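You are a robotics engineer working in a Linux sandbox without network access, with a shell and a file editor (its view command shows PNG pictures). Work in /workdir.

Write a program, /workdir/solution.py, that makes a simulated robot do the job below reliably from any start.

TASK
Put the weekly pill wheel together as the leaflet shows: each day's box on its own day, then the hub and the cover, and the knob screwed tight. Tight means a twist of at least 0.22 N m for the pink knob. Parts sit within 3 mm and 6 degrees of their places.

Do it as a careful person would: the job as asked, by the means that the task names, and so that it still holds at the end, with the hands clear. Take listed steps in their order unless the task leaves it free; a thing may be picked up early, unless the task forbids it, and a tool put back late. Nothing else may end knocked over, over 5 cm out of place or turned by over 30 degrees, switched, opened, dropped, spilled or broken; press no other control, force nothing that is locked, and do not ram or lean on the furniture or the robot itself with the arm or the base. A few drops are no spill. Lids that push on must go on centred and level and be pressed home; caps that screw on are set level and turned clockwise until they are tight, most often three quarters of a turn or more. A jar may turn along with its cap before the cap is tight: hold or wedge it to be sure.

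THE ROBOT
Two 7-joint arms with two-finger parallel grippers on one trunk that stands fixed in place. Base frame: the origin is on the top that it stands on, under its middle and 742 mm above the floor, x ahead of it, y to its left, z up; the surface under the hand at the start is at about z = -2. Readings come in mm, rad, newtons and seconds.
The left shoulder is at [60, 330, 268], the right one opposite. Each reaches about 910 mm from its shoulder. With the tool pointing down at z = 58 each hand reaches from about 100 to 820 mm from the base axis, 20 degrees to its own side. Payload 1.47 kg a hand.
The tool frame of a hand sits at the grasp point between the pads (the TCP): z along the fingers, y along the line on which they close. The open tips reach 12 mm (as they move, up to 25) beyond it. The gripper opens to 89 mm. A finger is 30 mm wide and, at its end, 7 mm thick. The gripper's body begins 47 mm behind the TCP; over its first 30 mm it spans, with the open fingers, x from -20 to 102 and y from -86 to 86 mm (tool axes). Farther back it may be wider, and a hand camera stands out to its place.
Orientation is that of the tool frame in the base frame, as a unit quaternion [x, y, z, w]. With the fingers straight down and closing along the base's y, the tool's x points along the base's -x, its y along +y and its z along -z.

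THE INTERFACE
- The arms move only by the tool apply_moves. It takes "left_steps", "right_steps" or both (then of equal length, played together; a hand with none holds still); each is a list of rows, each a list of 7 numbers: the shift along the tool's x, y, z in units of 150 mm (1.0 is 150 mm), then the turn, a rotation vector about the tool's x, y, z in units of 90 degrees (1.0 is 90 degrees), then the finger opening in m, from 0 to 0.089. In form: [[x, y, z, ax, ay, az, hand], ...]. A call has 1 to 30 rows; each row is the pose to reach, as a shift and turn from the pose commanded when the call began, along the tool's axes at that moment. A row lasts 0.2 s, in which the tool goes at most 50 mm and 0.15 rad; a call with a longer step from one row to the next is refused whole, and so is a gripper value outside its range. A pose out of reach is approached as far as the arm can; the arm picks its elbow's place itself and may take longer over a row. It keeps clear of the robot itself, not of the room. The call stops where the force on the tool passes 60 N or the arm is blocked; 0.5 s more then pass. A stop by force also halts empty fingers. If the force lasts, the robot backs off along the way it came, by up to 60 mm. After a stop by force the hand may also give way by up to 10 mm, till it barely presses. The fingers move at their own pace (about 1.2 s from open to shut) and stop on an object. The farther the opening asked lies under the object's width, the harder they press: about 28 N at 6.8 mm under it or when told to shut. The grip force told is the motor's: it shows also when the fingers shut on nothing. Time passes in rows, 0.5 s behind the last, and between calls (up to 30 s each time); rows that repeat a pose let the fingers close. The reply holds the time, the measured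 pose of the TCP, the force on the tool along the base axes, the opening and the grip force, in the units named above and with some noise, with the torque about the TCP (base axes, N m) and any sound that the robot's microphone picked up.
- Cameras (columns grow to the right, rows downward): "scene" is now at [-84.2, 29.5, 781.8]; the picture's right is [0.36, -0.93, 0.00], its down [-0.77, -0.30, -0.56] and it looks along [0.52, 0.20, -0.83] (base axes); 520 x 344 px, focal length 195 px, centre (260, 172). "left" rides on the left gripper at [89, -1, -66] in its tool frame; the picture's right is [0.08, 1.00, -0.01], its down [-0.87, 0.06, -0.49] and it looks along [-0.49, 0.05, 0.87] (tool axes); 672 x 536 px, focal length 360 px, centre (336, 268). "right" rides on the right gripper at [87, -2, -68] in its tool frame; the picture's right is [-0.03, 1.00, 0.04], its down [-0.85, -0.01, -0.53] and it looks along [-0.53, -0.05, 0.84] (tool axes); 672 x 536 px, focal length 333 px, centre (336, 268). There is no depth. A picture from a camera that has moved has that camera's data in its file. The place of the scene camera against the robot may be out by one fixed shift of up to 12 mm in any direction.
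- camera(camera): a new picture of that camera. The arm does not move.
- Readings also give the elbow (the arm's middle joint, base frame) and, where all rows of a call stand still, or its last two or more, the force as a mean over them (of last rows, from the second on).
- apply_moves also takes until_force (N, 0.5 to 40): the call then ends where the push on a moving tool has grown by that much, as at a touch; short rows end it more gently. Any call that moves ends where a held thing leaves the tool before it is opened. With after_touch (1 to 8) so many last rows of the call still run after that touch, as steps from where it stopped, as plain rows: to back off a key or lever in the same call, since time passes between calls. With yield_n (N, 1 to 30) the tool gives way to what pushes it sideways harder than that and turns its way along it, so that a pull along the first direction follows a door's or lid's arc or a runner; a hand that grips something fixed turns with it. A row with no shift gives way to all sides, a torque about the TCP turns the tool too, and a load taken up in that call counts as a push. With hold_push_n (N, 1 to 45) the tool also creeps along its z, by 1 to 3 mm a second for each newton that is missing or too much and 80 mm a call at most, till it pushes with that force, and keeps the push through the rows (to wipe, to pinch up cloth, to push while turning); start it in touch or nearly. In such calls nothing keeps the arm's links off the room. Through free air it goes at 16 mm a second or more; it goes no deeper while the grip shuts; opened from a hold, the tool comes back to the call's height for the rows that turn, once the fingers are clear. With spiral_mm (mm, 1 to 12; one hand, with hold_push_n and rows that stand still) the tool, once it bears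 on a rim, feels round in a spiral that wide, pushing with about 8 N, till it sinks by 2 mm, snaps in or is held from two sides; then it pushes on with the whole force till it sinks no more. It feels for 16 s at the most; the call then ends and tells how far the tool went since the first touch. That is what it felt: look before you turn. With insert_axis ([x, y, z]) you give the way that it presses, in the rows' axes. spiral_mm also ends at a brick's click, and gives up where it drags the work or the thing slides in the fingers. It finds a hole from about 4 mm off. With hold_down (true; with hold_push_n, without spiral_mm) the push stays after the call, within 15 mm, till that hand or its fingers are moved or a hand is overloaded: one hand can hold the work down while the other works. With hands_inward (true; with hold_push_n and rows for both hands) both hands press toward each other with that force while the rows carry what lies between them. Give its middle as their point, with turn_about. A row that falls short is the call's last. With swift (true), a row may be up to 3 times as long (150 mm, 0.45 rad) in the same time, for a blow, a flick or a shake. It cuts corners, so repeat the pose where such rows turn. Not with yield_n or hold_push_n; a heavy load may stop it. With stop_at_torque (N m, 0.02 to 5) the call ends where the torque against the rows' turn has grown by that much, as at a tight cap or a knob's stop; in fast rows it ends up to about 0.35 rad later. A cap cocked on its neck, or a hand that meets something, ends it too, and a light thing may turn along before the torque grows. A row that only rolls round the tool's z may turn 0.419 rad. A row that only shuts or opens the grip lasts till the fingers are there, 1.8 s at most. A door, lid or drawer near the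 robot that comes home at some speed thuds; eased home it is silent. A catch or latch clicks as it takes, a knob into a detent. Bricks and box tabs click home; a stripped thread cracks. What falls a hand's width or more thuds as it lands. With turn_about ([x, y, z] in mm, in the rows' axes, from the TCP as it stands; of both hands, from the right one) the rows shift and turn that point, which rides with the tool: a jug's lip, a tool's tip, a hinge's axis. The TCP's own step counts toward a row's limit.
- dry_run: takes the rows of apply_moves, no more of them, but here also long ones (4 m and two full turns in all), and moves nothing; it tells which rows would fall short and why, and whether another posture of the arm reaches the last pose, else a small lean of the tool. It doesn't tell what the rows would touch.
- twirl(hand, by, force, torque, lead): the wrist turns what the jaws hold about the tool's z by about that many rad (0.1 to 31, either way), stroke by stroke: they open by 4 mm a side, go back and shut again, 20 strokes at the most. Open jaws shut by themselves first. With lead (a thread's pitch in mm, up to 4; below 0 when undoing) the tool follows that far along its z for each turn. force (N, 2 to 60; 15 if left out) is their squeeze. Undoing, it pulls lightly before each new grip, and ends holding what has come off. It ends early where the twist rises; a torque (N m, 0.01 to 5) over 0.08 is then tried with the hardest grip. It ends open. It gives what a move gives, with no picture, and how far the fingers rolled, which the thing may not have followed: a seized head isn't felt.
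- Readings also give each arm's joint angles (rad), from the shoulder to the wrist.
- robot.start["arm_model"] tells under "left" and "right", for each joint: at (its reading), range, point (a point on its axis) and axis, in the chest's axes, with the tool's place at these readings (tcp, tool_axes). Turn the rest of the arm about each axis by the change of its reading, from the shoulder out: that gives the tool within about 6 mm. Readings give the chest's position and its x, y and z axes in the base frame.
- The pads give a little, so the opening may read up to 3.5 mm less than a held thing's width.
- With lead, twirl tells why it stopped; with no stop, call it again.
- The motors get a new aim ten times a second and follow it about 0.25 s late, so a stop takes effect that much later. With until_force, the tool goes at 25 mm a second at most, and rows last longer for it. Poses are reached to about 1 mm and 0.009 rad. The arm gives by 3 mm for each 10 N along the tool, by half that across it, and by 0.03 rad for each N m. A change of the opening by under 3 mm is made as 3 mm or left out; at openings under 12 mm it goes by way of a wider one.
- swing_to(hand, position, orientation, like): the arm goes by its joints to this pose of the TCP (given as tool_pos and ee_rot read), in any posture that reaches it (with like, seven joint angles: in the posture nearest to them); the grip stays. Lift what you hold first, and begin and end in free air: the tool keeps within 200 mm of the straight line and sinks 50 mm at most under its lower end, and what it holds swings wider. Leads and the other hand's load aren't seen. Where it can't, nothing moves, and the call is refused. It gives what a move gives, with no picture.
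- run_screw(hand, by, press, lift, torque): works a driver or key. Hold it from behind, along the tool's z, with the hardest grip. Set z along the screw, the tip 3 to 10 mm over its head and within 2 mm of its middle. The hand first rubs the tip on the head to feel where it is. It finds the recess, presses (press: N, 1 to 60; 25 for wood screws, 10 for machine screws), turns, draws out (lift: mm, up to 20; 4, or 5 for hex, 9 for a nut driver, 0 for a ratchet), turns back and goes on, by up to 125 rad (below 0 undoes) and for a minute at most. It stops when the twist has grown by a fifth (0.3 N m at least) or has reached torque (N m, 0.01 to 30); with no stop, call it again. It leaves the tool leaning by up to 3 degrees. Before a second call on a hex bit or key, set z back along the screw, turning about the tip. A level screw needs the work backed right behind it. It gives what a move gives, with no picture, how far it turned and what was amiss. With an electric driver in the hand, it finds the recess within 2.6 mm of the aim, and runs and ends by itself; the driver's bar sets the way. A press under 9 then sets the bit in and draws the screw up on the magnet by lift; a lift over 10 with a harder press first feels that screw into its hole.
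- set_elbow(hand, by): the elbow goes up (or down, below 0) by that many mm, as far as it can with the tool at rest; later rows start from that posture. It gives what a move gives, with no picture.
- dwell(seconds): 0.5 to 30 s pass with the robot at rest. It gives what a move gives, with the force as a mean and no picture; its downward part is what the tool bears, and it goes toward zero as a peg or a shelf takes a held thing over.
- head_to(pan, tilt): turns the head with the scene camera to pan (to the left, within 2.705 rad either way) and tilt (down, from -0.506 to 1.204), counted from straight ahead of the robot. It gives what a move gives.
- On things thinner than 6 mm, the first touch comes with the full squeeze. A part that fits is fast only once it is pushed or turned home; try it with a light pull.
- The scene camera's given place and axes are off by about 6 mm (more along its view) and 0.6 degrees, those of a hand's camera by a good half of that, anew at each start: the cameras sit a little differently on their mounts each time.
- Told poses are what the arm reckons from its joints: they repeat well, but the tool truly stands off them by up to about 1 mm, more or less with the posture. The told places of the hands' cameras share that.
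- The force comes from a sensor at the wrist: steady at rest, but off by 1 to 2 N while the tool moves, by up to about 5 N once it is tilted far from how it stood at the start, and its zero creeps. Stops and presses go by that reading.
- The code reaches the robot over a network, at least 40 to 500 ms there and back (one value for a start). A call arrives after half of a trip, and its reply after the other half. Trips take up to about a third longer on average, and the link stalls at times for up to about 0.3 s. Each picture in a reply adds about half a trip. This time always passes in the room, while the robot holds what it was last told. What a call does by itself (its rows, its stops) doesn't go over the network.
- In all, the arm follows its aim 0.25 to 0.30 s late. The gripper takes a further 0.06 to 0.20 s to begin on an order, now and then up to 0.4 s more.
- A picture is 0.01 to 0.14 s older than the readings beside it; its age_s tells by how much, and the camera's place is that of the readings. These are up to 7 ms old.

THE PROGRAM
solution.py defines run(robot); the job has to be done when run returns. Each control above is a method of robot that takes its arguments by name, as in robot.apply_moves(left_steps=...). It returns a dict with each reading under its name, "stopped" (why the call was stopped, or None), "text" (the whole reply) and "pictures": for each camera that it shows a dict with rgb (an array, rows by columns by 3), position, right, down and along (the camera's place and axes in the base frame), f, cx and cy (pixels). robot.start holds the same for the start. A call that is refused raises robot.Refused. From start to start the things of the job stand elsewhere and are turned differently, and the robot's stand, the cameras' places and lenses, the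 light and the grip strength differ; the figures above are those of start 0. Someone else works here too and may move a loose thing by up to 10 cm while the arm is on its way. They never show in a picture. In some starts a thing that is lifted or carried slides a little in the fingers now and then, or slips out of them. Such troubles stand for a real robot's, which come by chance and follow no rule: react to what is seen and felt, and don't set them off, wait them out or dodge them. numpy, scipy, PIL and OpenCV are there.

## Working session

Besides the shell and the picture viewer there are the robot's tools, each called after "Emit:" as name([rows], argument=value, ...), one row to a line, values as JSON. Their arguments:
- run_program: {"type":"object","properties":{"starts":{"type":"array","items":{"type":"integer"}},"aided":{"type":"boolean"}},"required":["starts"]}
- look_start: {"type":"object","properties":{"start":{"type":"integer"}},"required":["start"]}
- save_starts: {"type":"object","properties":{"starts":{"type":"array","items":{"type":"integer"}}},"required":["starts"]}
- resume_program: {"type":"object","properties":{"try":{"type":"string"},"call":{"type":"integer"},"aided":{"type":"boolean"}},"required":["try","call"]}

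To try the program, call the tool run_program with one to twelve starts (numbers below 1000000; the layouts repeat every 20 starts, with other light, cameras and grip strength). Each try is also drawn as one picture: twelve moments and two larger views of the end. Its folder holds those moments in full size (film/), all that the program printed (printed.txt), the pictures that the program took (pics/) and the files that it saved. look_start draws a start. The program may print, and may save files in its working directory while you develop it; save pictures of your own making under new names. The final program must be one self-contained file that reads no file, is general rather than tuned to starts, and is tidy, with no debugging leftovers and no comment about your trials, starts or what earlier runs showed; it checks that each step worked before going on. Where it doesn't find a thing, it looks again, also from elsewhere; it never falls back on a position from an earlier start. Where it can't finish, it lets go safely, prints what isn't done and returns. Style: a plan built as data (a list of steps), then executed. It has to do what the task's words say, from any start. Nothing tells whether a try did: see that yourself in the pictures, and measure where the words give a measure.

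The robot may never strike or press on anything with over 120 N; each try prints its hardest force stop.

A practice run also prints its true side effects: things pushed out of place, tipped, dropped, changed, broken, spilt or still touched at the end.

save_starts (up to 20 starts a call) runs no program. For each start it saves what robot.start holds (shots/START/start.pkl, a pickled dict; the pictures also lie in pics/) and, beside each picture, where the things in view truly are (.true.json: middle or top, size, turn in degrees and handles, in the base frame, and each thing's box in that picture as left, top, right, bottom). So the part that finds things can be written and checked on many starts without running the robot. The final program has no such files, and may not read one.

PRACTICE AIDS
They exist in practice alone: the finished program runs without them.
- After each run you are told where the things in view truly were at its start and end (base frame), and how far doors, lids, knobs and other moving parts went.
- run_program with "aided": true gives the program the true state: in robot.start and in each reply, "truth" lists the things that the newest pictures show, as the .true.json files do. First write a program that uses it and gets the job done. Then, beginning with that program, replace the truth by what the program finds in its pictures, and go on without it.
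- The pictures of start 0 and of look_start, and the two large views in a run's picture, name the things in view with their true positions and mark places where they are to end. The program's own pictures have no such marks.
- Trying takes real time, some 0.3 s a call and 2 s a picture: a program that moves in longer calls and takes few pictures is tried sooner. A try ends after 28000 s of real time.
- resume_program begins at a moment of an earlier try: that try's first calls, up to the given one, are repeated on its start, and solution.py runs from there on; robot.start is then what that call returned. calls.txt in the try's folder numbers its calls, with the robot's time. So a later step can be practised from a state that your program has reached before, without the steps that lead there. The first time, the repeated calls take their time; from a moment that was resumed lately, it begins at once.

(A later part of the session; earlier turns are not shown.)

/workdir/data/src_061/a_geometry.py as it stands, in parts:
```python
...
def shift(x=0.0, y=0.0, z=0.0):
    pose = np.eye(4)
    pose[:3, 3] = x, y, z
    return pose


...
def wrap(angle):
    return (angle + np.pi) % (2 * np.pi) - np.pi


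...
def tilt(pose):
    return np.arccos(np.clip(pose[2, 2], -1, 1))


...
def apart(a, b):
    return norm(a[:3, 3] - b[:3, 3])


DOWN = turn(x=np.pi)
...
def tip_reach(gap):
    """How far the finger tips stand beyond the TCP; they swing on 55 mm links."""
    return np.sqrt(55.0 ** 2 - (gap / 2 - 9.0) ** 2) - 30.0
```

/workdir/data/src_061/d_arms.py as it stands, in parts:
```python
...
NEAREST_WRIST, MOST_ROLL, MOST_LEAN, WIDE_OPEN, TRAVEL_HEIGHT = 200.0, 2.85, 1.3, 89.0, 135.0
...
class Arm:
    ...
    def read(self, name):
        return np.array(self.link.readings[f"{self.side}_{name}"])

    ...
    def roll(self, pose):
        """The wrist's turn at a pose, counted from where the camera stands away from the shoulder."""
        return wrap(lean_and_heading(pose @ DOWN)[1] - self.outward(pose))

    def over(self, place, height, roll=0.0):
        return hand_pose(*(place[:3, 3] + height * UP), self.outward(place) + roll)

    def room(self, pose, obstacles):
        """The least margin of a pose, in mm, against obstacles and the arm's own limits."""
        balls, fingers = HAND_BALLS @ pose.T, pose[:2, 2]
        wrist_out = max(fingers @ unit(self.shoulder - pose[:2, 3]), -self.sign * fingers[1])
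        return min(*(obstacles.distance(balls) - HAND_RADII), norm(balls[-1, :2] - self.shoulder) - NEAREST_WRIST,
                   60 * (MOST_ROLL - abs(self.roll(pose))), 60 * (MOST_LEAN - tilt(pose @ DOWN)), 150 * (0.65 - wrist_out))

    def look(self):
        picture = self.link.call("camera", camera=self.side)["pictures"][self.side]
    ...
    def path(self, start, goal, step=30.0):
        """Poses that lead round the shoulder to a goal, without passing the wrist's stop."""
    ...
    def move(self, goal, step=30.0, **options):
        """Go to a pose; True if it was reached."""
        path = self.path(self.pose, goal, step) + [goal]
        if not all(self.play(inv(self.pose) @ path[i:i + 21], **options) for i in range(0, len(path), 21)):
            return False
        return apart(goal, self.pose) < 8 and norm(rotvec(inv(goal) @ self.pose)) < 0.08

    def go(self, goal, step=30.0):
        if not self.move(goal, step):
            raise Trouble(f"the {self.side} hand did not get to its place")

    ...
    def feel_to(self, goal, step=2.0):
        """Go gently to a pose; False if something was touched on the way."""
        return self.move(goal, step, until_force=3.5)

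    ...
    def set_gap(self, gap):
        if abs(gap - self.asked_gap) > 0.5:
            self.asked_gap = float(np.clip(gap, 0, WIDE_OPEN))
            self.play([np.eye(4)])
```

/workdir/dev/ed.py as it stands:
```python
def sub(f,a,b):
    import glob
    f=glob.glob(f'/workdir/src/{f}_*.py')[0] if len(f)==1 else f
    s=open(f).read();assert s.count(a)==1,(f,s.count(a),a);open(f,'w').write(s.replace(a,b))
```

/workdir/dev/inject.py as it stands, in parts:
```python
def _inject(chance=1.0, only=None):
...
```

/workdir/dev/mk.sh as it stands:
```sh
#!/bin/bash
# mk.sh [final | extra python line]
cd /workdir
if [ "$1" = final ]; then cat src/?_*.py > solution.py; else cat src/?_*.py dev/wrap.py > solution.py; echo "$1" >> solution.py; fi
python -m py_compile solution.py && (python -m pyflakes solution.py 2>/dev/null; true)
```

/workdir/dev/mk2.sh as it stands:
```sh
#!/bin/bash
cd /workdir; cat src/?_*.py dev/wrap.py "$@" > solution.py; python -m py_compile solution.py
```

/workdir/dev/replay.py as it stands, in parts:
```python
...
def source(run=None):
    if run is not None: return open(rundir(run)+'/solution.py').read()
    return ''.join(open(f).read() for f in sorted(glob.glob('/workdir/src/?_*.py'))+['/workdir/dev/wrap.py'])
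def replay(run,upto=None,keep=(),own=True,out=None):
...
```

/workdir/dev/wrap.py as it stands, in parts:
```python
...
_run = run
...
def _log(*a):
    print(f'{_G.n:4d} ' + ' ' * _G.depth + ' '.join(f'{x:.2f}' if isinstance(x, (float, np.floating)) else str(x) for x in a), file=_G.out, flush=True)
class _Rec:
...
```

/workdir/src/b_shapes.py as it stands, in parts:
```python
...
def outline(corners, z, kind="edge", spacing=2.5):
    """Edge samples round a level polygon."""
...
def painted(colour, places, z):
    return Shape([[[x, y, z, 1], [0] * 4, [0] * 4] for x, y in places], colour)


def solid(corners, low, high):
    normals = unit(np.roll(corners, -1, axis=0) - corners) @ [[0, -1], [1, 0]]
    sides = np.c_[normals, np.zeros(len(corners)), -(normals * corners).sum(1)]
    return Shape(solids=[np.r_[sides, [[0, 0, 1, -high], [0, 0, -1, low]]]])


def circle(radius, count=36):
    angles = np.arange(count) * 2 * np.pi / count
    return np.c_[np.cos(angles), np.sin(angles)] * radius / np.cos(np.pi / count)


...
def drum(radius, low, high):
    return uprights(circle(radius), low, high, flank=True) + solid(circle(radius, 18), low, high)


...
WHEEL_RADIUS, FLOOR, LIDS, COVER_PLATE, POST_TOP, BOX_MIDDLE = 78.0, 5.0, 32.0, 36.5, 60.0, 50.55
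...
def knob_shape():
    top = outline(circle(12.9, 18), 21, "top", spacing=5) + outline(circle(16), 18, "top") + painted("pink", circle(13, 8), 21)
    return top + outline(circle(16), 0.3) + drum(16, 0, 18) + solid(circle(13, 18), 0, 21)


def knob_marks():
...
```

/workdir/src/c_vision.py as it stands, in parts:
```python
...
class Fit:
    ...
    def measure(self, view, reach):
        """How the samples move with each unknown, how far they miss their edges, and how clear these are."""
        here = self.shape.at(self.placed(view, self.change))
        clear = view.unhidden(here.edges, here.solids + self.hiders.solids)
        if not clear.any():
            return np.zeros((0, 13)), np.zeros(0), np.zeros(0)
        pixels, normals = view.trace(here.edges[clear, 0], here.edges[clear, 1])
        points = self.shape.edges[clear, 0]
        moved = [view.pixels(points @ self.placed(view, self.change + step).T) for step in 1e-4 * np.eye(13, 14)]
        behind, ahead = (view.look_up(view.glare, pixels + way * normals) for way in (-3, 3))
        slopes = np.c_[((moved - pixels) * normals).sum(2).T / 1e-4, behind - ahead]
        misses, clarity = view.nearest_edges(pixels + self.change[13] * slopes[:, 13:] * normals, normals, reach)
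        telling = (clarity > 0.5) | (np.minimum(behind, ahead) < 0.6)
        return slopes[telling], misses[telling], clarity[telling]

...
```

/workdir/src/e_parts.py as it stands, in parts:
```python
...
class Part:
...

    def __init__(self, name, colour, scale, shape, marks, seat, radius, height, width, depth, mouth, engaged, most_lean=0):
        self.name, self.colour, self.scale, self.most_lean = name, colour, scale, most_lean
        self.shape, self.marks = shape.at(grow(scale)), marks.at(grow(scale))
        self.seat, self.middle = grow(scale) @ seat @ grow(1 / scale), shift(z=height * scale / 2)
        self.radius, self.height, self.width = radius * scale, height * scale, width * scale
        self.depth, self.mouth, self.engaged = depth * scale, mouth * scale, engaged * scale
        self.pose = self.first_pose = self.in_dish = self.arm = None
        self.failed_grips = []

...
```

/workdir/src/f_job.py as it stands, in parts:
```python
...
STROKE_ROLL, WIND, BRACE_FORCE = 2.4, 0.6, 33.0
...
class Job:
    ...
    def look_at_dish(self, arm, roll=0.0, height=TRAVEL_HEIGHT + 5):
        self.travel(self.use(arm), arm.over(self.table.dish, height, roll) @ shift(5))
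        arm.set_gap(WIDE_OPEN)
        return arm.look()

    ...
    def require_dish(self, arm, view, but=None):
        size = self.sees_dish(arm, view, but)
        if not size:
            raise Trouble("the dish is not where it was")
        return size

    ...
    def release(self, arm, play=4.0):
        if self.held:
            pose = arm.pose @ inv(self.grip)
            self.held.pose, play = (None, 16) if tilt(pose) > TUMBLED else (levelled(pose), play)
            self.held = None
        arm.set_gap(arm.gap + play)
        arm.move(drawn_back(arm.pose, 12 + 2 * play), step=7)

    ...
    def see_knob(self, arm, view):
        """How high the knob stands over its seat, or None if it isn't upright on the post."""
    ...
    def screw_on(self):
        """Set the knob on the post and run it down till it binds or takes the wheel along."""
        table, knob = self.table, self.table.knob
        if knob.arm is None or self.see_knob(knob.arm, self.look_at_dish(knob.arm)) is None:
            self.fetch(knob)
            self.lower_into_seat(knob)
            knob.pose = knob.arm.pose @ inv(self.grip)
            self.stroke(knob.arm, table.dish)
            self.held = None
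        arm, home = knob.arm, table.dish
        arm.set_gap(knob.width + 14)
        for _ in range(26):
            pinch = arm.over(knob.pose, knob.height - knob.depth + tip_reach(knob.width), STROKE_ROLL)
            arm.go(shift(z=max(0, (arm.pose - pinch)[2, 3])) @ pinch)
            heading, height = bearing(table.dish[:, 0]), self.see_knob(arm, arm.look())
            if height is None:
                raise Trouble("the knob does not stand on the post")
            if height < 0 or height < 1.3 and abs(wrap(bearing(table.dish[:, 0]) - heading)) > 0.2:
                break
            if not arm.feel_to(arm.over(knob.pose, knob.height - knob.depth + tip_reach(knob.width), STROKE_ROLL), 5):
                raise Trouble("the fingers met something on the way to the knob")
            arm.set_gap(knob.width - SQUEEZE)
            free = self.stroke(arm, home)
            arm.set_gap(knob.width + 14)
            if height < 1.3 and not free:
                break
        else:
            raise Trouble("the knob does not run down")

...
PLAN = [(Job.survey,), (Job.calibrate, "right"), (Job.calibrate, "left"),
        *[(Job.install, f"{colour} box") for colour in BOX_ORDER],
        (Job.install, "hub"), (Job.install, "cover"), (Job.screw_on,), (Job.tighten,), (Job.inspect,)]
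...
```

Emit:
run_program(starts=[403,2027,2035,2033,2047,2007], aided=true)

```text
start 403: the program crashed; ended at 323 s after 157 calls; force stops 0; side effects: none; picture: runs/065_start403/film.png
truly, at the start (base frame, mm): pill wheel dish middle [266.0, 89.0, 19.0], turned -103.0 degrees; red day box middle [324.0, 251.0, 7.0], turned 94.0 degrees; orange day box middle [420.0, 356.0, 7.0], turned 101.0 degrees; yellow day box middle [346.0, 439.0, 7.0], turned 81.0 degrees; green day box middle [258.0, 277.0, 7.0], turned -30.0 degrees; teal day box middle [423.0, 271.0, 7.0], turned 88.0 degrees; blue day box middle [344.0, 353.0, 7.0], turned -85.0 degrees; gray hub middle [246.0, -317.0, 8.0], turned 62.0 degrees; clear cover middle [274.0, -174.0, 5.0], turned -31.0 degrees; pink knob middle [314.0, -300.0, 5.0], turned -167.0 degrees; day box tray middle [342.0, 341.0, -4.0], turned -94.0 degrees; pill wheel leaflet middle [570.0, 79.0, 124.0], turned -95.0 degrees; cover tray middle [282.0, -209.0, -3.0], turned -85.0 degrees; blue pajama top middle [332.0, 632.0, 21.0], its own corners (two of the hem, then the upper outer ends) [[357.0, 640.0, 3.0], [335.0, 650.0, -8.0], [276.0, 723.0, -8.0], [354.0, 531.0, 7.0]], the middle of its top edge [280.0, 616.0, -8.0], 22% lying open
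truly, at the end (base frame, mm): pill wheel dish middle [266.0, 89.0, 19.0], turned -104.0 degrees; red day box middle [220.0, 100.0, 8.0], turned -104.0 degrees; orange day box middle [247.0, 131.0, 8.0], turned -155.0 degrees; yellow day box middle [287.0, 131.0, 8.0], turned 153.0 degrees; green day box middle [313.0, 99.0, 8.0], turned 102.0 degrees; teal day box middle [423.0, 271.0, 7.0], turned 88.0 degrees; blue day box middle [344.0, 353.0, 7.0], turned -85.0 degrees; purple day box middle [314.0, 289.0, 7.0], turned -36.0 degrees; gray hub middle [246.0, -317.0, 8.0], turned 62.0 degrees; clear cover middle [274.0, -174.0, 5.0], turned -31.0 degrees; pink knob middle [314.0, -300.0, 5.0], turned -167.0 degrees; day box tray middle [342.0, 341.0, -4.0], turned -94.0 degrees; pill wheel leaflet middle [570.0, 79.0, 124.0], turned -95.0 degrees; cover tray middle [282.0, -209.0, -3.0], turned -85.0 degrees
install purple box: the fingers missed the purple box
Traceback (most recent call last):
  File "solution.py", line 1516, in run
    try: _run(_Rec(robot))
         ~~~~^^^^^^^^^^^^^
  File "solution.py", line 1428, in run
    action(job, *arguments)
    ~~~~~~^^^^^^^^^^^^^^^^^
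  File "solution.py", line 1477, in f
    try: r = g(self, *a, **k)
             ~^^^^^^^^^^^^^^^
  File "solution.py", line 1327, in install
    self.fetch(part)
    ~~~~~~~~~~^^^^^^
  File "solution.py", line 1197, in fetch
    grip, place = self.approach(part)
                  ~~~~~~~~~~~~~^^^^^^
  File "solution.py", line 1034, in approach
    self.find(part)
    ~~~~~~~~~^^^^^^
  File "solution.py", line 1477, in f
    try: r = g(self, *a, **k)
             ~^^^^^^^^^^^^^^^
  File "solution.py", line 977, in find
    if table.spot_any_way_up(views, part):
       ~~~~~~~~~~~~~~~~~~~~~^^^^^^^^^^^^^
  File "solution.py", line 1477, in f
    try: r = g(self, *a, **k)
             ~^^^^^^^^^^^^^^^
  File "solution.py", line 837, in spot_any_way_up
    best = max((Fit(views, shape, guess @ flip, self.LYING, others).pose
  File "solution.py", line 837, in <genexpr>
    best = max((Fit(views, shape, guess @ flip, self.LYING, others).pose
                ~~~^^^^^^^^^^^^^^^^^^^^^^^^^^^^^^^^^^^^^^^^^^^^^^^^
  File "solution.py", line 1485, in _fit
    _fi(self, views, *a, **k); self.n = _G.n; _G.fits.append(self)
    ~~~^^^^^^^^^^^^^^^^^^^^^^
  File "solution.py", line 355, in __init__
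    slopes, misses, clarity = map(np.concatenate, zip(*(self.measure(view, reach) for view in views)))
    ^^^^^^^^^^^^^^^^^^^^^^^
ValueError: all the input array dimensions except for the concatenation axis must match exactly, but along dimension 1, the array at index 0 has size 14 and the array at index 1 has size 13

start 2027: the program crashed; ended at 580 s after 333 calls; force stops 0; side effects: none; picture: runs/065_start2027/film.png
truly, at the start (base frame, mm): pill wheel dish middle [399.0, 81.0, 21.0], turned 106.0 degrees; red day box middle [261.0, 394.0, 8.0], turned -166.0 degrees; orange day box middle [373.0, 315.0, 8.0], turned -88.0 degrees; yellow day box middle [199.0, 317.0, 8.0], turned -103.0 degrees; green day box middle [291.0, 312.0, 8.0], turned 169.0 degrees; teal day box middle [219.0, 245.0, 8.0], turned 27.0 degrees; blue day box middle [300.0, 230.0, 8.0], turned 96.0 degrees; purple day box middle [359.0, 244.0, 8.0], turned -64.0 degrees; gray hub middle [311.0, -342.0, 9.0], turned 117.0 degrees; clear cover middle [341.0, -200.0, 6.0], turned -43.0 degrees; pink knob middle [423.0, -292.0, 5.0], turned -143.0 degrees; pill wheel leaflet middle [602.0, 89.0, 123.0], turned -82.0 degrees; cover tray middle [350.0, -228.0, -4.0], turned -81.0 degrees; day box tray middle [287.0, 321.0, -4.0], turned -80.0 degrees
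truly, at the end (base frame, mm): pill wheel dish middle [400.0, 81.0, 21.0], turned 106.0 degrees; red day box middle [450.0, 95.0, 9.0], turned 106.0 degrees; orange day box middle [443.0, 51.0, 9.0], turned 55.0 degrees; yellow day box middle [403.0, 29.0, 9.0], turned 3.0 degrees; green day box middle [361.0, 47.0, 9.0], turned -49.0 degrees; teal day box middle [347.0, 89.0, 9.0], turned -99.0 degrees; blue day box middle [374.0, 128.0, 9.0], turned -151.0 degrees; purple day box middle [419.0, 130.0, 9.0], turned 157.0 degrees; gray hub middle [399.0, 81.0, 10.0], turned 167.0 degrees; clear cover middle [399.0, 82.0, 29.0], turned -23.0 degrees; pink knob middle [423.0, -292.0, 5.0], turned -143.0 degrees; cover tray middle [350.0, -228.0, -4.0], turned -81.0 degrees; day box tray middle [288.0, 321.0, -4.0], turned -80.0 degrees; blue pajama top middle [259.0, 600.0, 20.0], its own corners (two of the hem, then the upper outer ends) [[282.0, 612.0, 2.0], [259.0, 618.0, -8.0], [187.0, 678.0, -9.0], [300.0, 505.0, 6.0]], the middle of its top edge [211.0, 574.0, -8.0], 22% lying open; pill wheel leaflet middle [602.0, 89.0, 123.0], turned -82.0 degrees
Traceback (most recent call last):
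  File "solution.py", line 1516, in run
    try: _run(_Rec(robot))
         ~~~~^^^^^^^^^^^^^
  File "solution.py", line 1428, in run
    action(job, *arguments)
    ~~~~~~^^^^^^^^^^^^^^^^^
  File "solution.py", line 1477, in f
    try: r = g(self, *a, **k)
             ~^^^^^^^^^^^^^^^
  File "solution.py", line 1338, in screw_on
    self.fetch(knob)
    ~~~~~~~~~~^^^^^^
  File "solution.py", line 1197, in fetch
    grip, place = self.approach(part)
                  ~~~~~~~~~~~~~^^^^^^
  File "solution.py", line 1034, in approach
    self.find(part)
    ~~~~~~~~~^^^^^^
  File "solution.py", line 1477, in f
    try: r = g(self, *a, **k)
             ~^^^^^^^^^^^^^^^
  File "solution.py", line 977, in find
    if table.spot_any_way_up(views, part):
       ~~~~~~~~~~~~~~~~~~~~~^^^^^^^^^^^^^
  File "solution.py", line 1477, in f
    try: r = g(self, *a, **k)
             ~^^^^^^^^^^^^^^^
  File "solution.py", line 837, in spot_any_way_up
    best = max((Fit(views, shape, guess @ flip, self.LYING, others).pose
  File "solution.py", line 837, in <genexpr>
    best = max((Fit(views, shape, guess @ flip, self.LYING, others).pose
                ~~~^^^^^^^^^^^^^^^^^^^^^^^^^^^^^^^^^^^^^^^^^^^^^^^^
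  File "solution.py", line 1485, in _fit
    _fi(self, views, *a, **k); self.n = _G.n; _G.fits.append(self)
    ~~~^^^^^^^^^^^^^^^^^^^^^^
  File "solution.py", line 355, in __init__
    slopes, misses, clarity = map(np.concatenate, zip(*(self.measure(view, reach) for view in views)))
    ^^^^^^^^^^^^^^^^^^^^^^^
ValueError: all the input array dimensions except for the concatenation axis must match exactly, but along dimension 1, the array at index 0 has size 14 and the array at index 1 has size 13

start 2035: the program crashed; ended at 506 s after 267 calls; force stops 0; side effects: none; picture: runs/065_start2035/film.png
truly, at the start (base frame, mm): pill wheel dish middle [342.0, 57.0, 28.0], turned -69.0 degrees; red day box middle [405.0, 321.0, 14.0], turned 103.0 degrees; orange day box middle [391.0, 255.0, 14.0], turned 7.0 degrees; yellow day box middle [303.0, 335.0, 14.0], turned 86.0 degrees; green day box middle [287.0, 394.0, 14.0], turned 148.0 degrees; teal day box middle [312.0, 218.0, 14.0], turned 112.0 degrees; blue day box middle [246.0, 208.0, 14.0], turned 89.0 degrees; purple day box middle [214.0, 335.0, 14.0], turned 171.0 degrees; gray hub middle [334.0, -313.0, 15.0], turned -40.0 degrees; clear cover middle [367.0, -188.0, 12.0], turned -126.0 degrees; pink knob middle [402.0, -298.0, 11.0], turned 176.0 degrees; day box tray middle [308.0, 320.0, 2.0], turned -86.0 degrees; pill wheel leaflet middle [591.0, 66.0, 129.0], turned -87.0 degrees; cover tray middle [376.0, -221.0, 2.0], turned -84.0 degrees
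truly, at the end (base frame, mm): pill wheel dish middle [341.0, 56.0, 28.0], turned -69.0 degrees; red day box middle [292.0, 38.0, 16.0], turned -69.0 degrees; orange day box middle [294.0, 83.0, 16.0], turned -120.0 degrees; yellow day box middle [333.0, 109.0, 16.0], turned -171.0 degrees; green day box middle [377.0, 96.0, 16.0], turned 137.0 degrees; teal day box middle [394.0, 53.0, 16.0], turned 84.0 degrees; blue day box middle [372.0, 12.0, 16.0], turned 34.0 degrees; purple day box middle [326.0, 7.0, 16.0], turned -17.0 degrees; gray hub middle [342.0, 56.0, 16.0], turned 9.0 degrees; clear cover middle [341.0, 56.0, 36.0], turned -102.0 degrees; pink knob middle [402.0, -298.0, 11.0], turned 176.0 degrees; cover tray middle [376.0, -221.0, 2.0], turned -84.0 degrees; day box tray middle [308.0, 320.0, 2.0], turned -86.0 degrees; blue pajama top middle [255.0, 574.0, 26.0], its own corners (two of the hem, then the upper outer ends) [[278.0, 586.0, 8.0], [255.0, 592.0, -2.0], [184.0, 653.0, -3.0], [294.0, 478.0, 12.0]], the middle of its top edge [206.0, 549.0, -2.0], 22% lying open; pill wheel leaflet middle [591.0, 66.0, 129.0], turned -87.0 degrees
Traceback (most recent call last):
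  File "solution.py", line 1516, in run
    try: _run(_Rec(robot))
         ~~~~^^^^^^^^^^^^^
  File "solution.py", line 1428, in run
    action(job, *arguments)
    ~~~~~~^^^^^^^^^^^^^^^^^
  File "solution.py", line 1477, in f
    try: r = g(self, *a, **k)
             ~^^^^^^^^^^^^^^^
  File "solution.py", line 1338, in screw_on
    self.fetch(knob)
    ~~~~~~~~~~^^^^^^
  File "solution.py", line 1197, in fetch
    grip, place = self.approach(part)
                  ~~~~~~~~~~~~~^^^^^^
  File "solution.py", line 1034, in approach
    self.find(part)
    ~~~~~~~~~^^^^^^
  File "solution.py", line 1477, in f
    try: r = g(self, *a, **k)
             ~^^^^^^^^^^^^^^^
  File "solution.py", line 977, in find
    if table.spot_any_way_up(views, part):
       ~~~~~~~~~~~~~~~~~~~~~^^^^^^^^^^^^^
  File "solution.py", line 1477, in f
    try: r = g(self, *a, **k)
             ~^^^^^^^^^^^^^^^
  File "solution.py", line 837, in spot_any_way_up
    best = max((Fit(views, shape, guess @ flip, self.LYING, others).pose
  File "solution.py", line 837, in <genexpr>
    best = max((Fit(views, shape, guess @ flip, self.LYING, others).pose
                ~~~^^^^^^^^^^^^^^^^^^^^^^^^^^^^^^^^^^^^^^^^^^^^^^^^
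  File "solution.py", line 1485, in _fit
    _fi(self, views, *a, **k); self.n = _G.n; _G.fits.append(self)
    ~~~^^^^^^^^^^^^^^^^^^^^^^
  File "solution.py", line 355, in __init__
    slopes, misses, clarity = map(np.concatenate, zip(*(self.measure(view, reach) for view in views)))
    ^^^^^^^^^^^^^^^^^^^^^^^
ValueError: all the input array dimensions except for the concatenation axis must match exactly, but along dimension 1, the array at index 0 has size 14 and the array at index 1 has size 13

start 2033: the program crashed; ended at 104 s after 43 calls; force stops 0; side effects: none; picture: runs/065_start2033/film.png
truly, at the start (base frame, mm): pill wheel dish middle [261.0, -96.0, 24.0], turned 112.0 degrees; red day box middle [325.0, 186.0, 11.0], turned 113.0 degrees; orange day box middle [263.0, 195.0, 11.0], turned -86.0 degrees; yellow day box middle [242.0, 109.0, 11.0], turned 70.0 degrees; green day box middle [393.0, 199.0, 11.0], turned -94.0 degrees; teal day box middle [396.0, 78.0, 11.0], turned -89.0 degrees; blue day box middle [330.0, 288.0, 11.0], turned 159.0 degrees; purple day box middle [316.0, 87.0, 11.0], turned 39.0 degrees; gray hub middle [210.0, -459.0, 12.0], turned -15.0 degrees; clear cover middle [259.0, -327.0, 9.0], turned 165.0 degrees; pink knob middle [307.0, -434.0, 9.0], turned -167.0 degrees; pill wheel leaflet middle [544.0, -106.0, 127.0], turned -97.0 degrees; cover tray middle [277.0, -351.0, 0.0], turned -92.0 degrees; day box tray middle [324.0, 191.0, -1.0], turned -97.0 degrees
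truly, at the end (base frame, mm): pill wheel dish middle [261.0, -97.0, 24.0], turned 112.0 degrees; red day box middle [325.0, 186.0, 11.0], turned 113.0 degrees; orange day box middle [263.0, 195.0, 11.0], turned -86.0 degrees; yellow day box middle [242.0, 109.0, 11.0], turned 70.0 degrees; green day box middle [387.0, 261.0, 11.0], turned -99.0 degrees; teal day box middle [396.0, 78.0, 11.0], turned -89.0 degrees; blue day box middle [330.0, 288.0, 11.0], turned 159.0 degrees; purple day box middle [316.0, 87.0, 11.0], turned 39.0 degrees; gray hub middle [210.0, -459.0, 12.0], turned -15.0 degrees; clear cover middle [259.0, -327.0, 9.0], turned 165.0 degrees; pink knob middle [307.0, -434.0, 9.0], turned -167.0 degrees; day box tray middle [324.0, 191.0, -1.0], turned -97.0 degrees; cover tray middle [277.0, -351.0, 0.0], turned -92.0 degrees; blue pajama top middle [301.0, 474.0, 24.0], its own corners (two of the hem, then the upper outer ends) [[326.0, 482.0, 6.0], [304.0, 492.0, -4.0], [245.0, 564.0, -5.0], [323.0, 372.0, 10.0]], the middle of its top edge [249.0, 457.0, -4.0], 22% lying open; pill wheel leaflet middle [544.0, -106.0, 127.0], turned -97.0 degrees
Traceback (most recent call last):
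  File "solution.py", line 1516, in run
    try: _run(_Rec(robot))
         ~~~~^^^^^^^^^^^^^
  File "solution.py", line 1428, in run
    action(job, *arguments)
    ~~~~~~^^^^^^^^^^^^^^^^^
  File "solution.py", line 1477, in f
    try: r = g(self, *a, **k)
             ~^^^^^^^^^^^^^^^
  File "solution.py", line 1327, in install
    self.fetch(part)
    ~~~~~~~~~~^^^^^^
  File "solution.py", line 1197, in fetch
    grip, place = self.approach(part)
                  ~~~~~~~~~~~~~^^^^^^
  File "solution.py", line 1034, in approach
    self.find(part)
    ~~~~~~~~~^^^^^^
  File "solution.py", line 1477, in f
    try: r = g(self, *a, **k)
             ~^^^^^^^^^^^^^^^
  File "solution.py", line 977, in find
    if table.spot_any_way_up(views, part):
       ~~~~~~~~~~~~~~~~~~~~~^^^^^^^^^^^^^
  File "solution.py", line 1477, in f
    try: r = g(self, *a, **k)
             ~^^^^^^^^^^^^^^^
  File "solution.py", line 837, in spot_any_way_up
    best = max((Fit(views, shape, guess @ flip, self.LYING, others).pose
  File "solution.py", line 837, in <genexpr>
    best = max((Fit(views, shape, guess @ flip, self.LYING, others).pose
                ~~~^^^^^^^^^^^^^^^^^^^^^^^^^^^^^^^^^^^^^^^^^^^^^^^^
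  File "solution.py", line 1485, in _fit
    _fi(self, views, *a, **k); self.n = _G.n; _G.fits.append(self)
    ~~~^^^^^^^^^^^^^^^^^^^^^^
  File "solution.py", line 355, in __init__
    slopes, misses, clarity = map(np.concatenate, zip(*(self.measure(view, reach) for view in views)))
    ^^^^^^^^^^^^^^^^^^^^^^^
ValueError: all the input array dimensions except for the concatenation axis must match exactly, but along dimension 1, the array at index 0 has size 14 and the array at index 1 has size 13

start 2047: the program crashed; ended at 563 s after 325 calls; force stops 0; side effects: none; picture: runs/065_start2047/film.png
truly, at the start (base frame, mm): pill wheel dish middle [399.0, 81.0, 21.0], turned 106.0 degrees; red day box middle [261.0, 394.0, 8.0], turned -166.0 degrees; orange day box middle [373.0, 315.0, 8.0], turned -88.0 degrees; yellow day box middle [199.0, 317.0, 8.0], turned -103.0 degrees; green day box middle [291.0, 312.0, 8.0], turned 169.0 degrees; teal day box middle [219.0, 245.0, 8.0], turned 27.0 degrees; blue day box middle [300.0, 230.0, 8.0], turned 96.0 degrees; purple day box middle [359.0, 244.0, 8.0], turned -64.0 degrees; gray hub middle [311.0, -342.0, 9.0], turned 117.0 degrees; clear cover middle [341.0, -200.0, 6.0], turned -43.0 degrees; pink knob middle [423.0, -292.0, 5.0], turned -143.0 degrees; day box tray middle [287.0, 321.0, -4.0], turned -80.0 degrees; pill wheel leaflet middle [602.0, 89.0, 123.0], turned -82.0 degrees; cover tray middle [350.0, -228.0, -4.0], turned -81.0 degrees; blue pajama top middle [259.0, 600.0, 20.0], its own corners (two of the hem, then the upper outer ends) [[282.0, 612.0, 2.0], [259.0, 618.0, -8.0], [187.0, 678.0, -9.0], [300.0, 505.0, 6.0]], the middle of its top edge [211.0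, 574.0, -8.0], 22% lying open
truly, at the end (base frame, mm): pill wheel dish middle [399.0, 81.0, 21.0], turned 106.0 degrees; red day box middle [449.0, 95.0, 9.0], turned 105.0 degrees; orange day box middle [443.0, 50.0, 9.0], turned 55.0 degrees; yellow day box middle [402.0, 29.0, 9.0], turned 3.0 degrees; green day box middle [361.0, 46.0, 9.0], turned -48.0 degrees; teal day box middle [347.0, 89.0, 9.0], turned -99.0 degrees; blue day box middle [374.0, 128.0, 9.0], turned -152.0 degrees; purple day box middle [419.0, 129.0, 9.0], turned 157.0 degrees; gray hub middle [399.0, 81.0, 10.0], turned 168.0 degrees; clear cover middle [399.0, 81.0, 29.0], turned -24.0 degrees; pink knob middle [423.0, -292.0, 5.0], turned -143.0 degrees; cover tray middle [350.0, -228.0, -4.0], turned -81.0 degrees; day box tray middle [287.0, 321.0, -4.0], turned -80.0 degrees; blue pajama top middle [259.0, 600.0, 20.0], its own corners (two of the hem, then the upper outer ends) [[282.0, 612.0, 2.0], [259.0, 618.0, -8.0], [187.0, 678.0, -9.0], [300.0, 505.0, 6.0]], the middle of its top edge [211.0, 574.0, -8.0], 22% lying open; pill wheel leaflet middle [602.0, 89.0, 123.0], turned -82.0 degrees
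Traceback (most recent call last):
  File "solution.py", line 1516, in run
    try: _run(_Rec(robot))
         ~~~~^^^^^^^^^^^^^
  File "solution.py", line 1428, in run
    action(job, *arguments)
    ~~~~~~^^^^^^^^^^^^^^^^^
  File "solution.py", line 1477, in f
    try: r = g(self, *a, **k)
             ~^^^^^^^^^^^^^^^
  File "solution.py", line 1338, in screw_on
    self.fetch(knob)
    ~~~~~~~~~~^^^^^^
  File "solution.py", line 1197, in fetch
    grip, place = self.approach(part)
                  ~~~~~~~~~~~~~^^^^^^
  File "solution.py", line 1034, in approach
    self.find(part)
    ~~~~~~~~~^^^^^^
  File "solution.py", line 1477, in f
    try: r = g(self, *a, **k)
             ~^^^^^^^^^^^^^^^
  File "solution.py", line 977, in find
    if table.spot_any_way_up(views, part):
       ~~~~~~~~~~~~~~~~~~~~~^^^^^^^^^^^^^
  File "solution.py", line 1477, in f
    try: r = g(self, *a, **k)
             ~^^^^^^^^^^^^^^^
  File "solution.py", line 837, in spot_any_way_up
    best = max((Fit(views, shape, guess @ flip, self.LYING, others).pose
  File "solution.py", line 837, in <genexpr>
    best = max((Fit(views, shape, guess @ flip, self.LYING, others).pose
                ~~~^^^^^^^^^^^^^^^^^^^^^^^^^^^^^^^^^^^^^^^^^^^^^^^^
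  File "solution.py", line 1485, in _fit
    _fi(self, views, *a, **k); self.n = _G.n; _G.fits.append(self)
    ~~~^^^^^^^^^^^^^^^^^^^^^^
  File "solution.py", line 355, in __init__
    slopes, misses, clarity = map(np.concatenate, zip(*(self.measure(view, reach) for view in views)))
    ^^^^^^^^^^^^^^^^^^^^^^^
ValueError: all the input array dimensions except for the concatenation axis must match exactly, but along dimension 1, the array at index 0 has size 14 and the array at index 1 has size 13

start 2007: the program crashed; ended at 528 s after 327 calls; force stops 0; side effects: none; picture: runs/065_start2007/film.png
truly, at the start (base frame, mm): pill wheel dish middle [399.0, 81.0, 21.0], turned 106.0 degrees; red day box middle [261.0, 394.0, 8.0], turned -166.0 degrees; orange day box middle [373.0, 315.0, 8.0], turned -88.0 degrees; yellow day box middle [199.0, 317.0, 8.0], turned -103.0 degrees; green day box middle [291.0, 312.0, 8.0], turned 169.0 degrees; teal day box middle [219.0, 245.0, 8.0], turned 27.0 degrees; blue day box middle [300.0, 230.0, 8.0], turned 96.0 degrees; purple day box middle [359.0, 244.0, 8.0], turned -64.0 degrees; gray hub middle [311.0, -342.0, 9.0], turned 117.0 degrees; clear cover middle [341.0, -200.0, 6.0], turned -43.0 degrees; pink knob middle [423.0, -292.0, 5.0], turned -143.0 degrees; pill wheel leaflet middle [602.0, 89.0, 123.0], turned -82.0 degrees; day box tray middle [287.0, 321.0, -4.0], turned -80.0 degrees; cover tray middle [350.0, -228.0, -4.0], turned -81.0 degrees
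truly, at the end (base frame, mm): pill wheel dish middle [401.0, 81.0, 21.0], turned 106.0 degrees; red day box middle [450.0, 96.0, 9.0], turned 106.0 degrees; orange day box middle [444.0, 51.0, 9.0], turned 54.0 degrees; yellow day box middle [404.0, 29.0, 9.0], turned 4.0 degrees; green day box middle [362.0, 46.0, 9.0], turned -49.0 degrees; teal day box middle [349.0, 90.0, 9.0], turned -99.0 degrees; blue day box middle [375.0, 128.0, 9.0], turned -151.0 degrees; purple day box middle [420.0, 129.0, 9.0], turned 158.0 degrees; gray hub middle [400.0, 82.0, 10.0], turned 168.0 degrees; clear cover middle [401.0, 81.0, 29.0], turned -23.0 degrees; pink knob middle [423.0, -292.0, 5.0], turned -143.0 degrees; cover tray middle [350.0, -228.0, -4.0], turned -81.0 degrees; day box tray middle [287.0, 321.0, -4.0], turned -80.0 degrees; blue pajama top middle [259.0, 600.0, 20.0], its own corners (two of the hem, then the upper outer ends) [[282.0, 612.0, 2.0], [259.0, 618.0, -8.0], [187.0, 678.0, -9.0], [300.0, 505.0, 6.0]], the middle of its top edge [211.0, 574.0, -8.0], 22% lying open; pill wheel leaflet middle [602.0, 89.0, 123.0], turned -82.0 degrees
Traceback (most recent call last):
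  File "solution.py", line 1516, in run
    try: _run(_Rec(robot))
         ~~~~^^^^^^^^^^^^^
  File "solution.py", line 1428, in run
    action(job, *arguments)
    ~~~~~~^^^^^^^^^^^^^^^^^
  File "solution.py", line 1477, in f
    try: r = g(self, *a, **k)
             ~^^^^^^^^^^^^^^^
  File "solution.py", line 1338, in screw_on
    self.fetch(knob)
    ~~~~~~~~~~^^^^^^
  File "solution.py", line 1197, in fetch
    grip, place = self.approach(part)
                  ~~~~~~~~~~~~~^^^^^^
  File "solution.py", line 1034, in approach
    self.find(part)
    ~~~~~~~~~^^^^^^
  File "solution.py", line 1477, in f
    try: r = g(self, *a, **k)
             ~^^^^^^^^^^^^^^^
  File "solution.py", line 977, in find
    if table.spot_any_way_up(views, part):
       ~~~~~~~~~~~~~~~~~~~~~^^^^^^^^^^^^^
  File "solution.py", line 1477, in f
    try: r = g(self, *a, **k)
             ~^^^^^^^^^^^^^^^
  File "solution.py", line 837, in spot_any_way_up
    best = max((Fit(views, shape, guess @ flip, self.LYING, others).pose
  File "solution.py", line 837, in <genexpr>
    best = max((Fit(views, shape, guess @ flip, self.LYING, others).pose
                ~~~^^^^^^^^^^^^^^^^^^^^^^^^^^^^^^^^^^^^^^^^^^^^^^^^
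  File "solution.py", line 1485, in _fit
    _fi(self, views, *a, **k); self.n = _G.n; _G.fits.append(self)
    ~~~^^^^^^^^^^^^^^^^^^^^^^
  File "solution.py", line 355, in __init__
    slopes, misses, clarity = map(np.concatenate, zip(*(self.measure(view, reach) for view in views)))
    ^^^^^^^^^^^^^^^^^^^^^^^
ValueError: all the input array dimensions except for the concatenation axis must match exactly, but along dimension 1, the array at index 0 has size 14 and the array at index 1 has size 13
```

```bash
cd /workdir && export OMP_NUM_THREADS=1 OPENBLAS_NUM_THREADS=1; python - <<'E'
exec(open('dev/ed.py').read())
sub('c', "return np.zeros((0, 13)), np.zeros(0)", "return np.zeros((0, 14)), np.zeros(0)")
E
cat > /tmp/r.py <<'E'
import sys;sys.path.insert(0,'/workdir/dev')
from replay import *
cv2.setNumThreads(1)
def f(r):
    o=io.StringIO();replay(r,own=False,out=o);return r,[l[:150] for l in o.getvalue().split('\n') if 'any_way' in l]
from multiprocessing import Pool
for x in Pool(2).map(f,['65/2033','65/403','65/2035','65/2047'],1): print(x)
E
python /tmp/r.py; python - <<'E'
exec(open('dev/ed.py').read())
sub('f', """        if knob.arm is None or self.see_knob(knob.arm, self.look_at_dish(knob.arm)) is None:
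""", """        lies_apart = knob.arm is None or knob.pose is not None and apart(knob.pose, table.dish) > WHEEL_RADIUS
        if lies_apart or self.see_knob(knob.arm, self.look_at_dish(knob.arm)) is None:
""")
E
awk 'length>120 {print FILENAME": "FNR": "length}' src/*; dev/mk.sh
```

```text
install purple box: the fingers missed the purple box
('65/2033', ['  43     spot_any_way_up green box True at [388.3 260.9  -2.3] tilt 1.6/0 err [ 1.  -0.4 -0.3] 0.0 scores 97/96 96/96 95/96'])
('65/403', [' 157     spot_any_way_up purple box True at [314.1 289.4  -5.9] tilt 1.1/0 err [-0.1  0.4 -0.9] 0.0 scores 81/97'])
('65/2035', [' 267     spot_any_way_up knob True at [ 399.5 -297.2    0.3] tilt 4.3/0 err [-1.7  0.8 -0.7] yaw 176.0 scores 89/100 88/100 87/100'])
('65/2047', [' 325     spot_any_way_up knob True at [ 422.5 -292.    -6. ] tilt 0.9/0 err [-0.3  0.1  0. ] yaw -143.0 scores 80/99 79/99 78/99'])
src/b_shapes.py: 146: 127
src/d_arms.py: 69: 123
src/e_parts.py: 19: 123
src/f_job.py: 431: 122
```

```bash
cd /workdir && python - <<'E'
exec(open('dev/ed.py').read())
sub('b', """ + outline(circle(16), 18, "top") + painted("pink", circle(13, 8), 21)
    return top + outline(circle(16), 0.3) + drum(16, 0, 18) + solid(circle(13, 18), 0, 21)
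""", """ + outline(circle(16), 18, "top")
    body = outline(circle(16), 0.3) + drum(16, 0, 18) + solid(circle(13, 18), 0, 21)
    return top + painted("pink", circle(13, 8), 21) + body
""")
sub('d', """                   60 * (MOST_ROLL - abs(self.roll(pose))), 60 * (MOST_LEAN - tilt(pose @ DOWN)), 150 * (0.65 - wrist_out))
""", """                   60 * (MOST_ROLL - abs(self.roll(pose))), 60 * (MOST_LEAN - tilt(pose @ DOWN)),
                   150 * (0.65 - wrist_out))
""")
sub('e', """shape, marks, seat, radius, height, width, depth, mouth, engaged, most_lean=0):""", """shape, marks, seat,
                 radius, height, width, depth, mouth, engaged, most_lean=0):""")
sub('f', """        arm, home = knob.arm, table.dish
""", """        arm, home, pinch_height = knob.arm, table.dish, knob.height - knob.depth + tip_reach(knob.width)
""")
sub('f', "pinch = arm.over(knob.pose, knob.height - knob.depth + tip_reach(knob.width), STROKE_ROLL)", "pinch = arm.over(knob.pose, pinch_height, STROKE_ROLL)")
sub('f', "arm.feel_to(arm.over(knob.pose, knob.height - knob.depth + tip_reach(knob.width), STROKE_ROLL), 5)", "arm.feel_to(arm.over(knob.pose, pinch_height, STROKE_ROLL), step=5)")
s=open('dev/wrap.py').read()
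s=s.replace("    try: _run(_Rec(robot))\n","    try: _run(_Rec(robot))\n    except Exception as e: _log(_tb.format_exc()); print('CRASH', repr(e)[:200])\n")
open('dev/wrap.py','w').write(s)
E
dev/mk.sh
```

```text
(no output)
```

Emit:
run_program(starts=[403,2033,404,2025], aided=true)

```text
start 403: the program ran to its end; ended at 861 s after 418 calls; force stops 0; side effects: none; picture: runs/066_start403/film.png
truly, at the start (base frame, mm): pill wheel dish middle [266.0, 89.0, 19.0], turned -103.0 degrees; red day box middle [324.0, 251.0, 7.0], turned 94.0 degrees; orange day box middle [420.0, 356.0, 7.0], turned 101.0 degrees; yellow day box middle [346.0, 439.0, 7.0], turned 81.0 degrees; green day box middle [258.0, 277.0, 7.0], turned -30.0 degrees; teal day box middle [423.0, 271.0, 7.0], turned 88.0 degrees; blue day box middle [344.0, 353.0, 7.0], turned -85.0 degrees; gray hub middle [246.0, -317.0, 8.0], turned 62.0 degrees; clear cover middle [274.0, -174.0, 5.0], turned -31.0 degrees; pink knob middle [314.0, -300.0, 5.0], turned -167.0 degrees; day box tray middle [342.0, 341.0, -4.0], turned -94.0 degrees; pill wheel leaflet middle [570.0, 79.0, 124.0], turned -95.0 degrees; cover tray middle [282.0, -209.0, -3.0], turned -85.0 degrees; blue pajama top middle [332.0, 632.0, 21.0], its own corners (two of the hem, then the upper outer ends) [[357.0, 640.0, 3.0], [335.0, 650.0, -8.0], [276.0, 723.0, -8.0], [354.0, 531.0, 7.0]], the middle of its top edge [280.0, 616.0, -8.0], 22% lying open
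truly, at the end (base frame, mm): pill wheel dish middle [262.0, 94.0, 19.0], turned -113.0 degrees; red day box middle [219.0, 112.0, 8.0], turned -113.0 degrees; orange day box middle [250.0, 138.0, 8.0], turned -164.0 degrees; yellow day box middle [289.0, 132.0, 8.0], turned 145.0 degrees; green day box middle [308.0, 96.0, 8.0], turned 93.0 degrees; teal day box middle [293.0, 58.0, 8.0], turned 41.0 degrees; blue day box middle [254.0, 48.0, 8.0], turned -10.0 degrees; purple day box middle [221.0, 72.0, 8.0], turned -61.0 degrees; clear cover middle [262.0, 93.0, 26.0], turned -6.0 degrees; pink knob middle [262.0, 94.0, 46.0], turned -2.0 degrees; day box tray middle [341.0, 341.0, -4.0], turned -94.0 degrees; cover tray middle [282.0, -209.0, -3.0], turned -85.0 degrees; blue pajama top middle [332.0, 632.0, 21.0], its own corners (two of the hem, then the upper outer ends) [[357.0, 640.0, 3.0], [335.0, 650.0, -8.0], [276.0, 723.0, -8.0], [354.0, 531.0, 7.0]], the middle of its top edge [280.0, 616.0, -8.0], 22% lying open; pill wheel leaflet middle [570.0, 79.0, 124.0], turned -95.0 degrees
knob tightened with 0.35 N m
the pill wheel is put together

start 2033: the program ran to its end; ended at 683 s after 381 calls; force stops 0; side effects: none; picture: runs/066_start2033/film.png
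truly, at the start (base frame, mm): pill wheel dish middle [261.0, -96.0, 24.0], turned 112.0 degrees; red day box middle [325.0, 186.0, 11.0], turned 113.0 degrees; orange day box middle [263.0, 195.0, 11.0], turned -86.0 degrees; yellow day box middle [242.0, 109.0, 11.0], turned 70.0 degrees; green day box middle [393.0, 199.0, 11.0], turned -94.0 degrees; teal day box middle [396.0, 78.0, 11.0], turned -89.0 degrees; blue day box middle [330.0, 288.0, 11.0], turned 159.0 degrees; purple day box middle [316.0, 87.0, 11.0], turned 39.0 degrees; gray hub middle [210.0, -459.0, 12.0], turned -15.0 degrees; clear cover middle [259.0, -327.0, 9.0], turned 165.0 degrees; pink knob middle [307.0, -434.0, 9.0], turned -167.0 degrees; pill wheel leaflet middle [544.0, -106.0, 127.0], turned -97.0 degrees; cover tray middle [277.0, -351.0, 0.0], turned -92.0 degrees; day box tray middle [324.0, 191.0, -1.0], turned -97.0 degrees
truly, at the end (base frame, mm): pill wheel dish middle [257.0, -94.0, 24.0], turned -35.0 degrees; red day box middle [229.0, -136.0, 12.0], turned -35.0 degrees; orange day box middle [207.0, -98.0, 12.0], turned -87.0 degrees; yellow day box middle [225.0, -58.0, 12.0], turned -137.0 degrees; green day box middle [265.0, -45.0, 12.0], turned 171.0 degrees; teal day box middle [301.0, -70.0, 12.0], turned 119.0 degrees; blue day box middle [304.0, -113.0, 12.0], turned 68.0 degrees; purple day box middle [271.0, -141.0, 12.0], turned 16.0 degrees; gray hub middle [258.0, -94.0, 13.0], turned -83.0 degrees; clear cover middle [257.0, -95.0, 31.0], turned 68.0 degrees; pink knob middle [257.0, -94.0, 52.0], turned 117.0 degrees; blue pajama top middle [301.0, 474.0, 24.0], its own corners (two of the hem, then the upper outer ends) [[326.0, 482.0,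 6.0], [304.0, 492.0, -4.0], [245.0, 564.0, -5.0], [323.0, 372.0, 10.0]], the middle of its top edge [249.0, 457.0, -4.0], 22% lying open; cover tray middle [277.0, -351.0, 0.0], turned -92.0 degrees; day box tray middle [324.0, 191.0, -1.0], turned -97.0 degrees; pill wheel leaflet middle [544.0, -106.0, 127.0], turned -97.0 degrees
knob tightened with 0.42 N m
the pill wheel is put together

start 404: the program ran to its end; ended at 868 s after 435 calls; force stops 0; side effects: none; picture: runs/066_start404/film.png
truly, at the start (base frame, mm): pill wheel dish middle [265.0, 75.0, 28.0], turned -122.0 degrees; red day box middle [301.0, 415.0, 14.0], turned 101.0 degrees; orange day box middle [305.0, 349.0, 14.0], turned -10.0 degrees; yellow day box middle [296.0, 252.0, 14.0], turned -112.0 degrees; green day box middle [235.0, 356.0, 14.0], turned 173.0 degrees; teal day box middle [218.0, 277.0, 14.0], turned 173.0 degrees; blue day box middle [361.0, 263.0, 14.0], turned 45.0 degrees; purple day box middle [393.0, 331.0, 14.0], turned -173.0 degrees; gray hub middle [192.0, -358.0, 15.0], turned 177.0 degrees; clear cover middle [253.0, -219.0, 12.0], turned -34.0 degrees; pink knob middle [306.0, -352.0, 11.0], turned 74.0 degrees; pill wheel leaflet middle [547.0, 18.0, 128.0], turned -96.0 degrees; day box tray middle [297.0, 342.0, 1.0], turned -100.0 degrees; cover tray middle [251.0, -261.0, 1.0], turned -93.0 degrees; blue pajama top middle [320.0, 586.0, 25.0], its own corners (two of the hem, then the upper outer ends) [[345.0, 593.0, 7.0], [323.0, 604.0, -3.0], [266.0, 677.0, -4.0], [340.0, 484.0, 11.0]], the middle of its top edge [267.0, 571.0, -3.0], 22% lying open
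truly, at the end (base frame, mm): pill wheel dish middle [262.0, 80.0, 28.0], turned 101.0 degrees; red day box middle [315.0, 91.0, 15.0], turned 101.0 degrees; orange day box middle [305.0, 45.0, 15.0], turned 49.0 degrees; yellow day box middle [261.0, 25.0, 15.0], turned -2.0 degrees; green day box middle [218.0, 46.0, 15.0], turned -53.0 degrees; teal day box middle [208.0, 93.0, 15.0], turned -105.0 degrees; blue day box middle [239.0, 130.0, 15.0], turned -156.0 degrees; purple day box middle [287.0, 129.0, 15.0], turned 152.0 degrees; gray hub middle [261.0, 80.0, 16.0], turned 103.0 degrees; clear cover middle [261.0, 80.0, 36.0], turned -138.0 degrees; pink knob middle [262.0, 80.0, 59.0], turned 48.0 degrees; day box tray middle [297.0, 342.0, 1.0], turned -100.0 degrees; cover tray middle [251.0, -261.0, 1.0], turned -93.0 degrees; blue pajama top middle [320.0, 586.0, 25.0], its own corners (two of the hem, then the upper outer ends) [[345.0, 593.0, 7.0], [323.0, 604.0, -3.0], [266.0, 677.0, -4.0], [340.0, 484.0, 11.0]], the middle of its top edge [267.0, 571.0, -3.0], 22% lying open; pill wheel leaflet middle [547.0, 18.0, 128.0], turned -96.0 degrees
knob tightened with 0.33 N m
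the pill wheel is put together

start 2025: the program ran to its end; ended at 816 s after 440 calls; force stops 0; side effects: none; picture: runs/066_start2025/film.png
truly, at the start (base frame, mm): pill wheel dish middle [312.0, 27.0, 27.0], turned -111.0 degrees; red day box middle [341.0, 293.0, 15.0], turned 171.0 degrees; orange day box middle [247.0, 309.0, 15.0], turned -88.0 degrees; yellow day box middle [343.0, 203.0, 15.0], turned 174.0 degrees; green day box middle [268.0, 212.0, 15.0], turned 116.0 degrees; teal day box middle [403.0, 188.0, 15.0], turned 120.0 degrees; blue day box middle [429.0, 287.0, 15.0], turned -15.0 degrees; purple day box middle [330.0, 395.0, 15.0], turned 180.0 degrees; gray hub middle [339.0, -352.0, 15.0], turned 117.0 degrees; clear cover middle [384.0, -259.0, 12.0], turned 89.0 degrees; pink knob middle [452.0, -356.0, 11.0], turned 179.0 degrees; pill wheel leaflet middle [612.0, 110.0, 130.0], turned -81.0 degrees; day box tray middle [339.0, 295.0, 3.0], turned -89.0 degrees; cover tray middle [388.0, -275.0, 2.0], turned -88.0 degrees
truly, at the end (base frame, mm): pill wheel dish middle [312.0, 29.0, 27.0], turned -119.0 degrees; red day box middle [268.0, 54.0, 16.0], turned -119.0 degrees; orange day box middle [303.0, 79.0, 16.0], turned -171.0 degrees; yellow day box middle [346.0, 67.0, 16.0], turned 138.0 degrees; green day box middle [363.0, 27.0, 16.0], turned 86.0 degrees; teal day box middle [342.0, -12.0, 16.0], turned 36.0 degrees; blue day box middle [298.0, -19.0, 16.0], turned -16.0 degrees; purple day box middle [266.0, 10.0, 16.0], turned -68.0 degrees; gray hub middle [312.0, 29.0, 16.0], turned 162.0 degrees; clear cover middle [312.0, 29.0, 35.0], turned 136.0 degrees; pink knob middle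 [312.0, 29.0, 56.0], turned -159.0 degrees; day box tray middle [339.0, 295.0, 3.0], turned -89.0 degrees; cover tray middle [388.0, -275.0, 2.0], turned -88.0 degrees; blue pajama top middle [274.0, 567.0, 27.0], its own corners (two of the hem, then the upper outer ends) [[298.0, 579.0, 9.0], [274.0, 585.0, -2.0], [202.0, 645.0, -2.0], [315.0, 472.0, 13.0]], the middle of its top edge [226.0, 541.0, -1.0], 22% lying open; pill wheel leaflet middle [612.0, 110.0, 130.0], turned -81.0 degrees
knob tightened with 0.43 N m
the pill wheel is put together
```

```bash
cd /workdir && rm -rf data/src_066 && cp -r src data/src_066 && cat > dev/shove.py <<'E'
def shove(job):
    arm, t = job.left, job.table
    job.require_dish(arm, job.look_at_dish(arm)); arm.set_gap(45); arm.go(arm.over(t.dish, 115))
    arm.feel_to(arm.over(t.dish, 40 * t.scale + tip_reach(18)), step=5); arm.set_gap(0)
    arm.move(shift(-98, 0) @ arm.pose, step=5); job.release(arm, play=30); _log('# SHOVED')
PLAN.insert(5, (shove,))
_inject(1.0, ['hub', 'cover', 'knob'])
E
dev/mk2.sh dev/inject.py dev/shove.py
```

```text
(no output)
```

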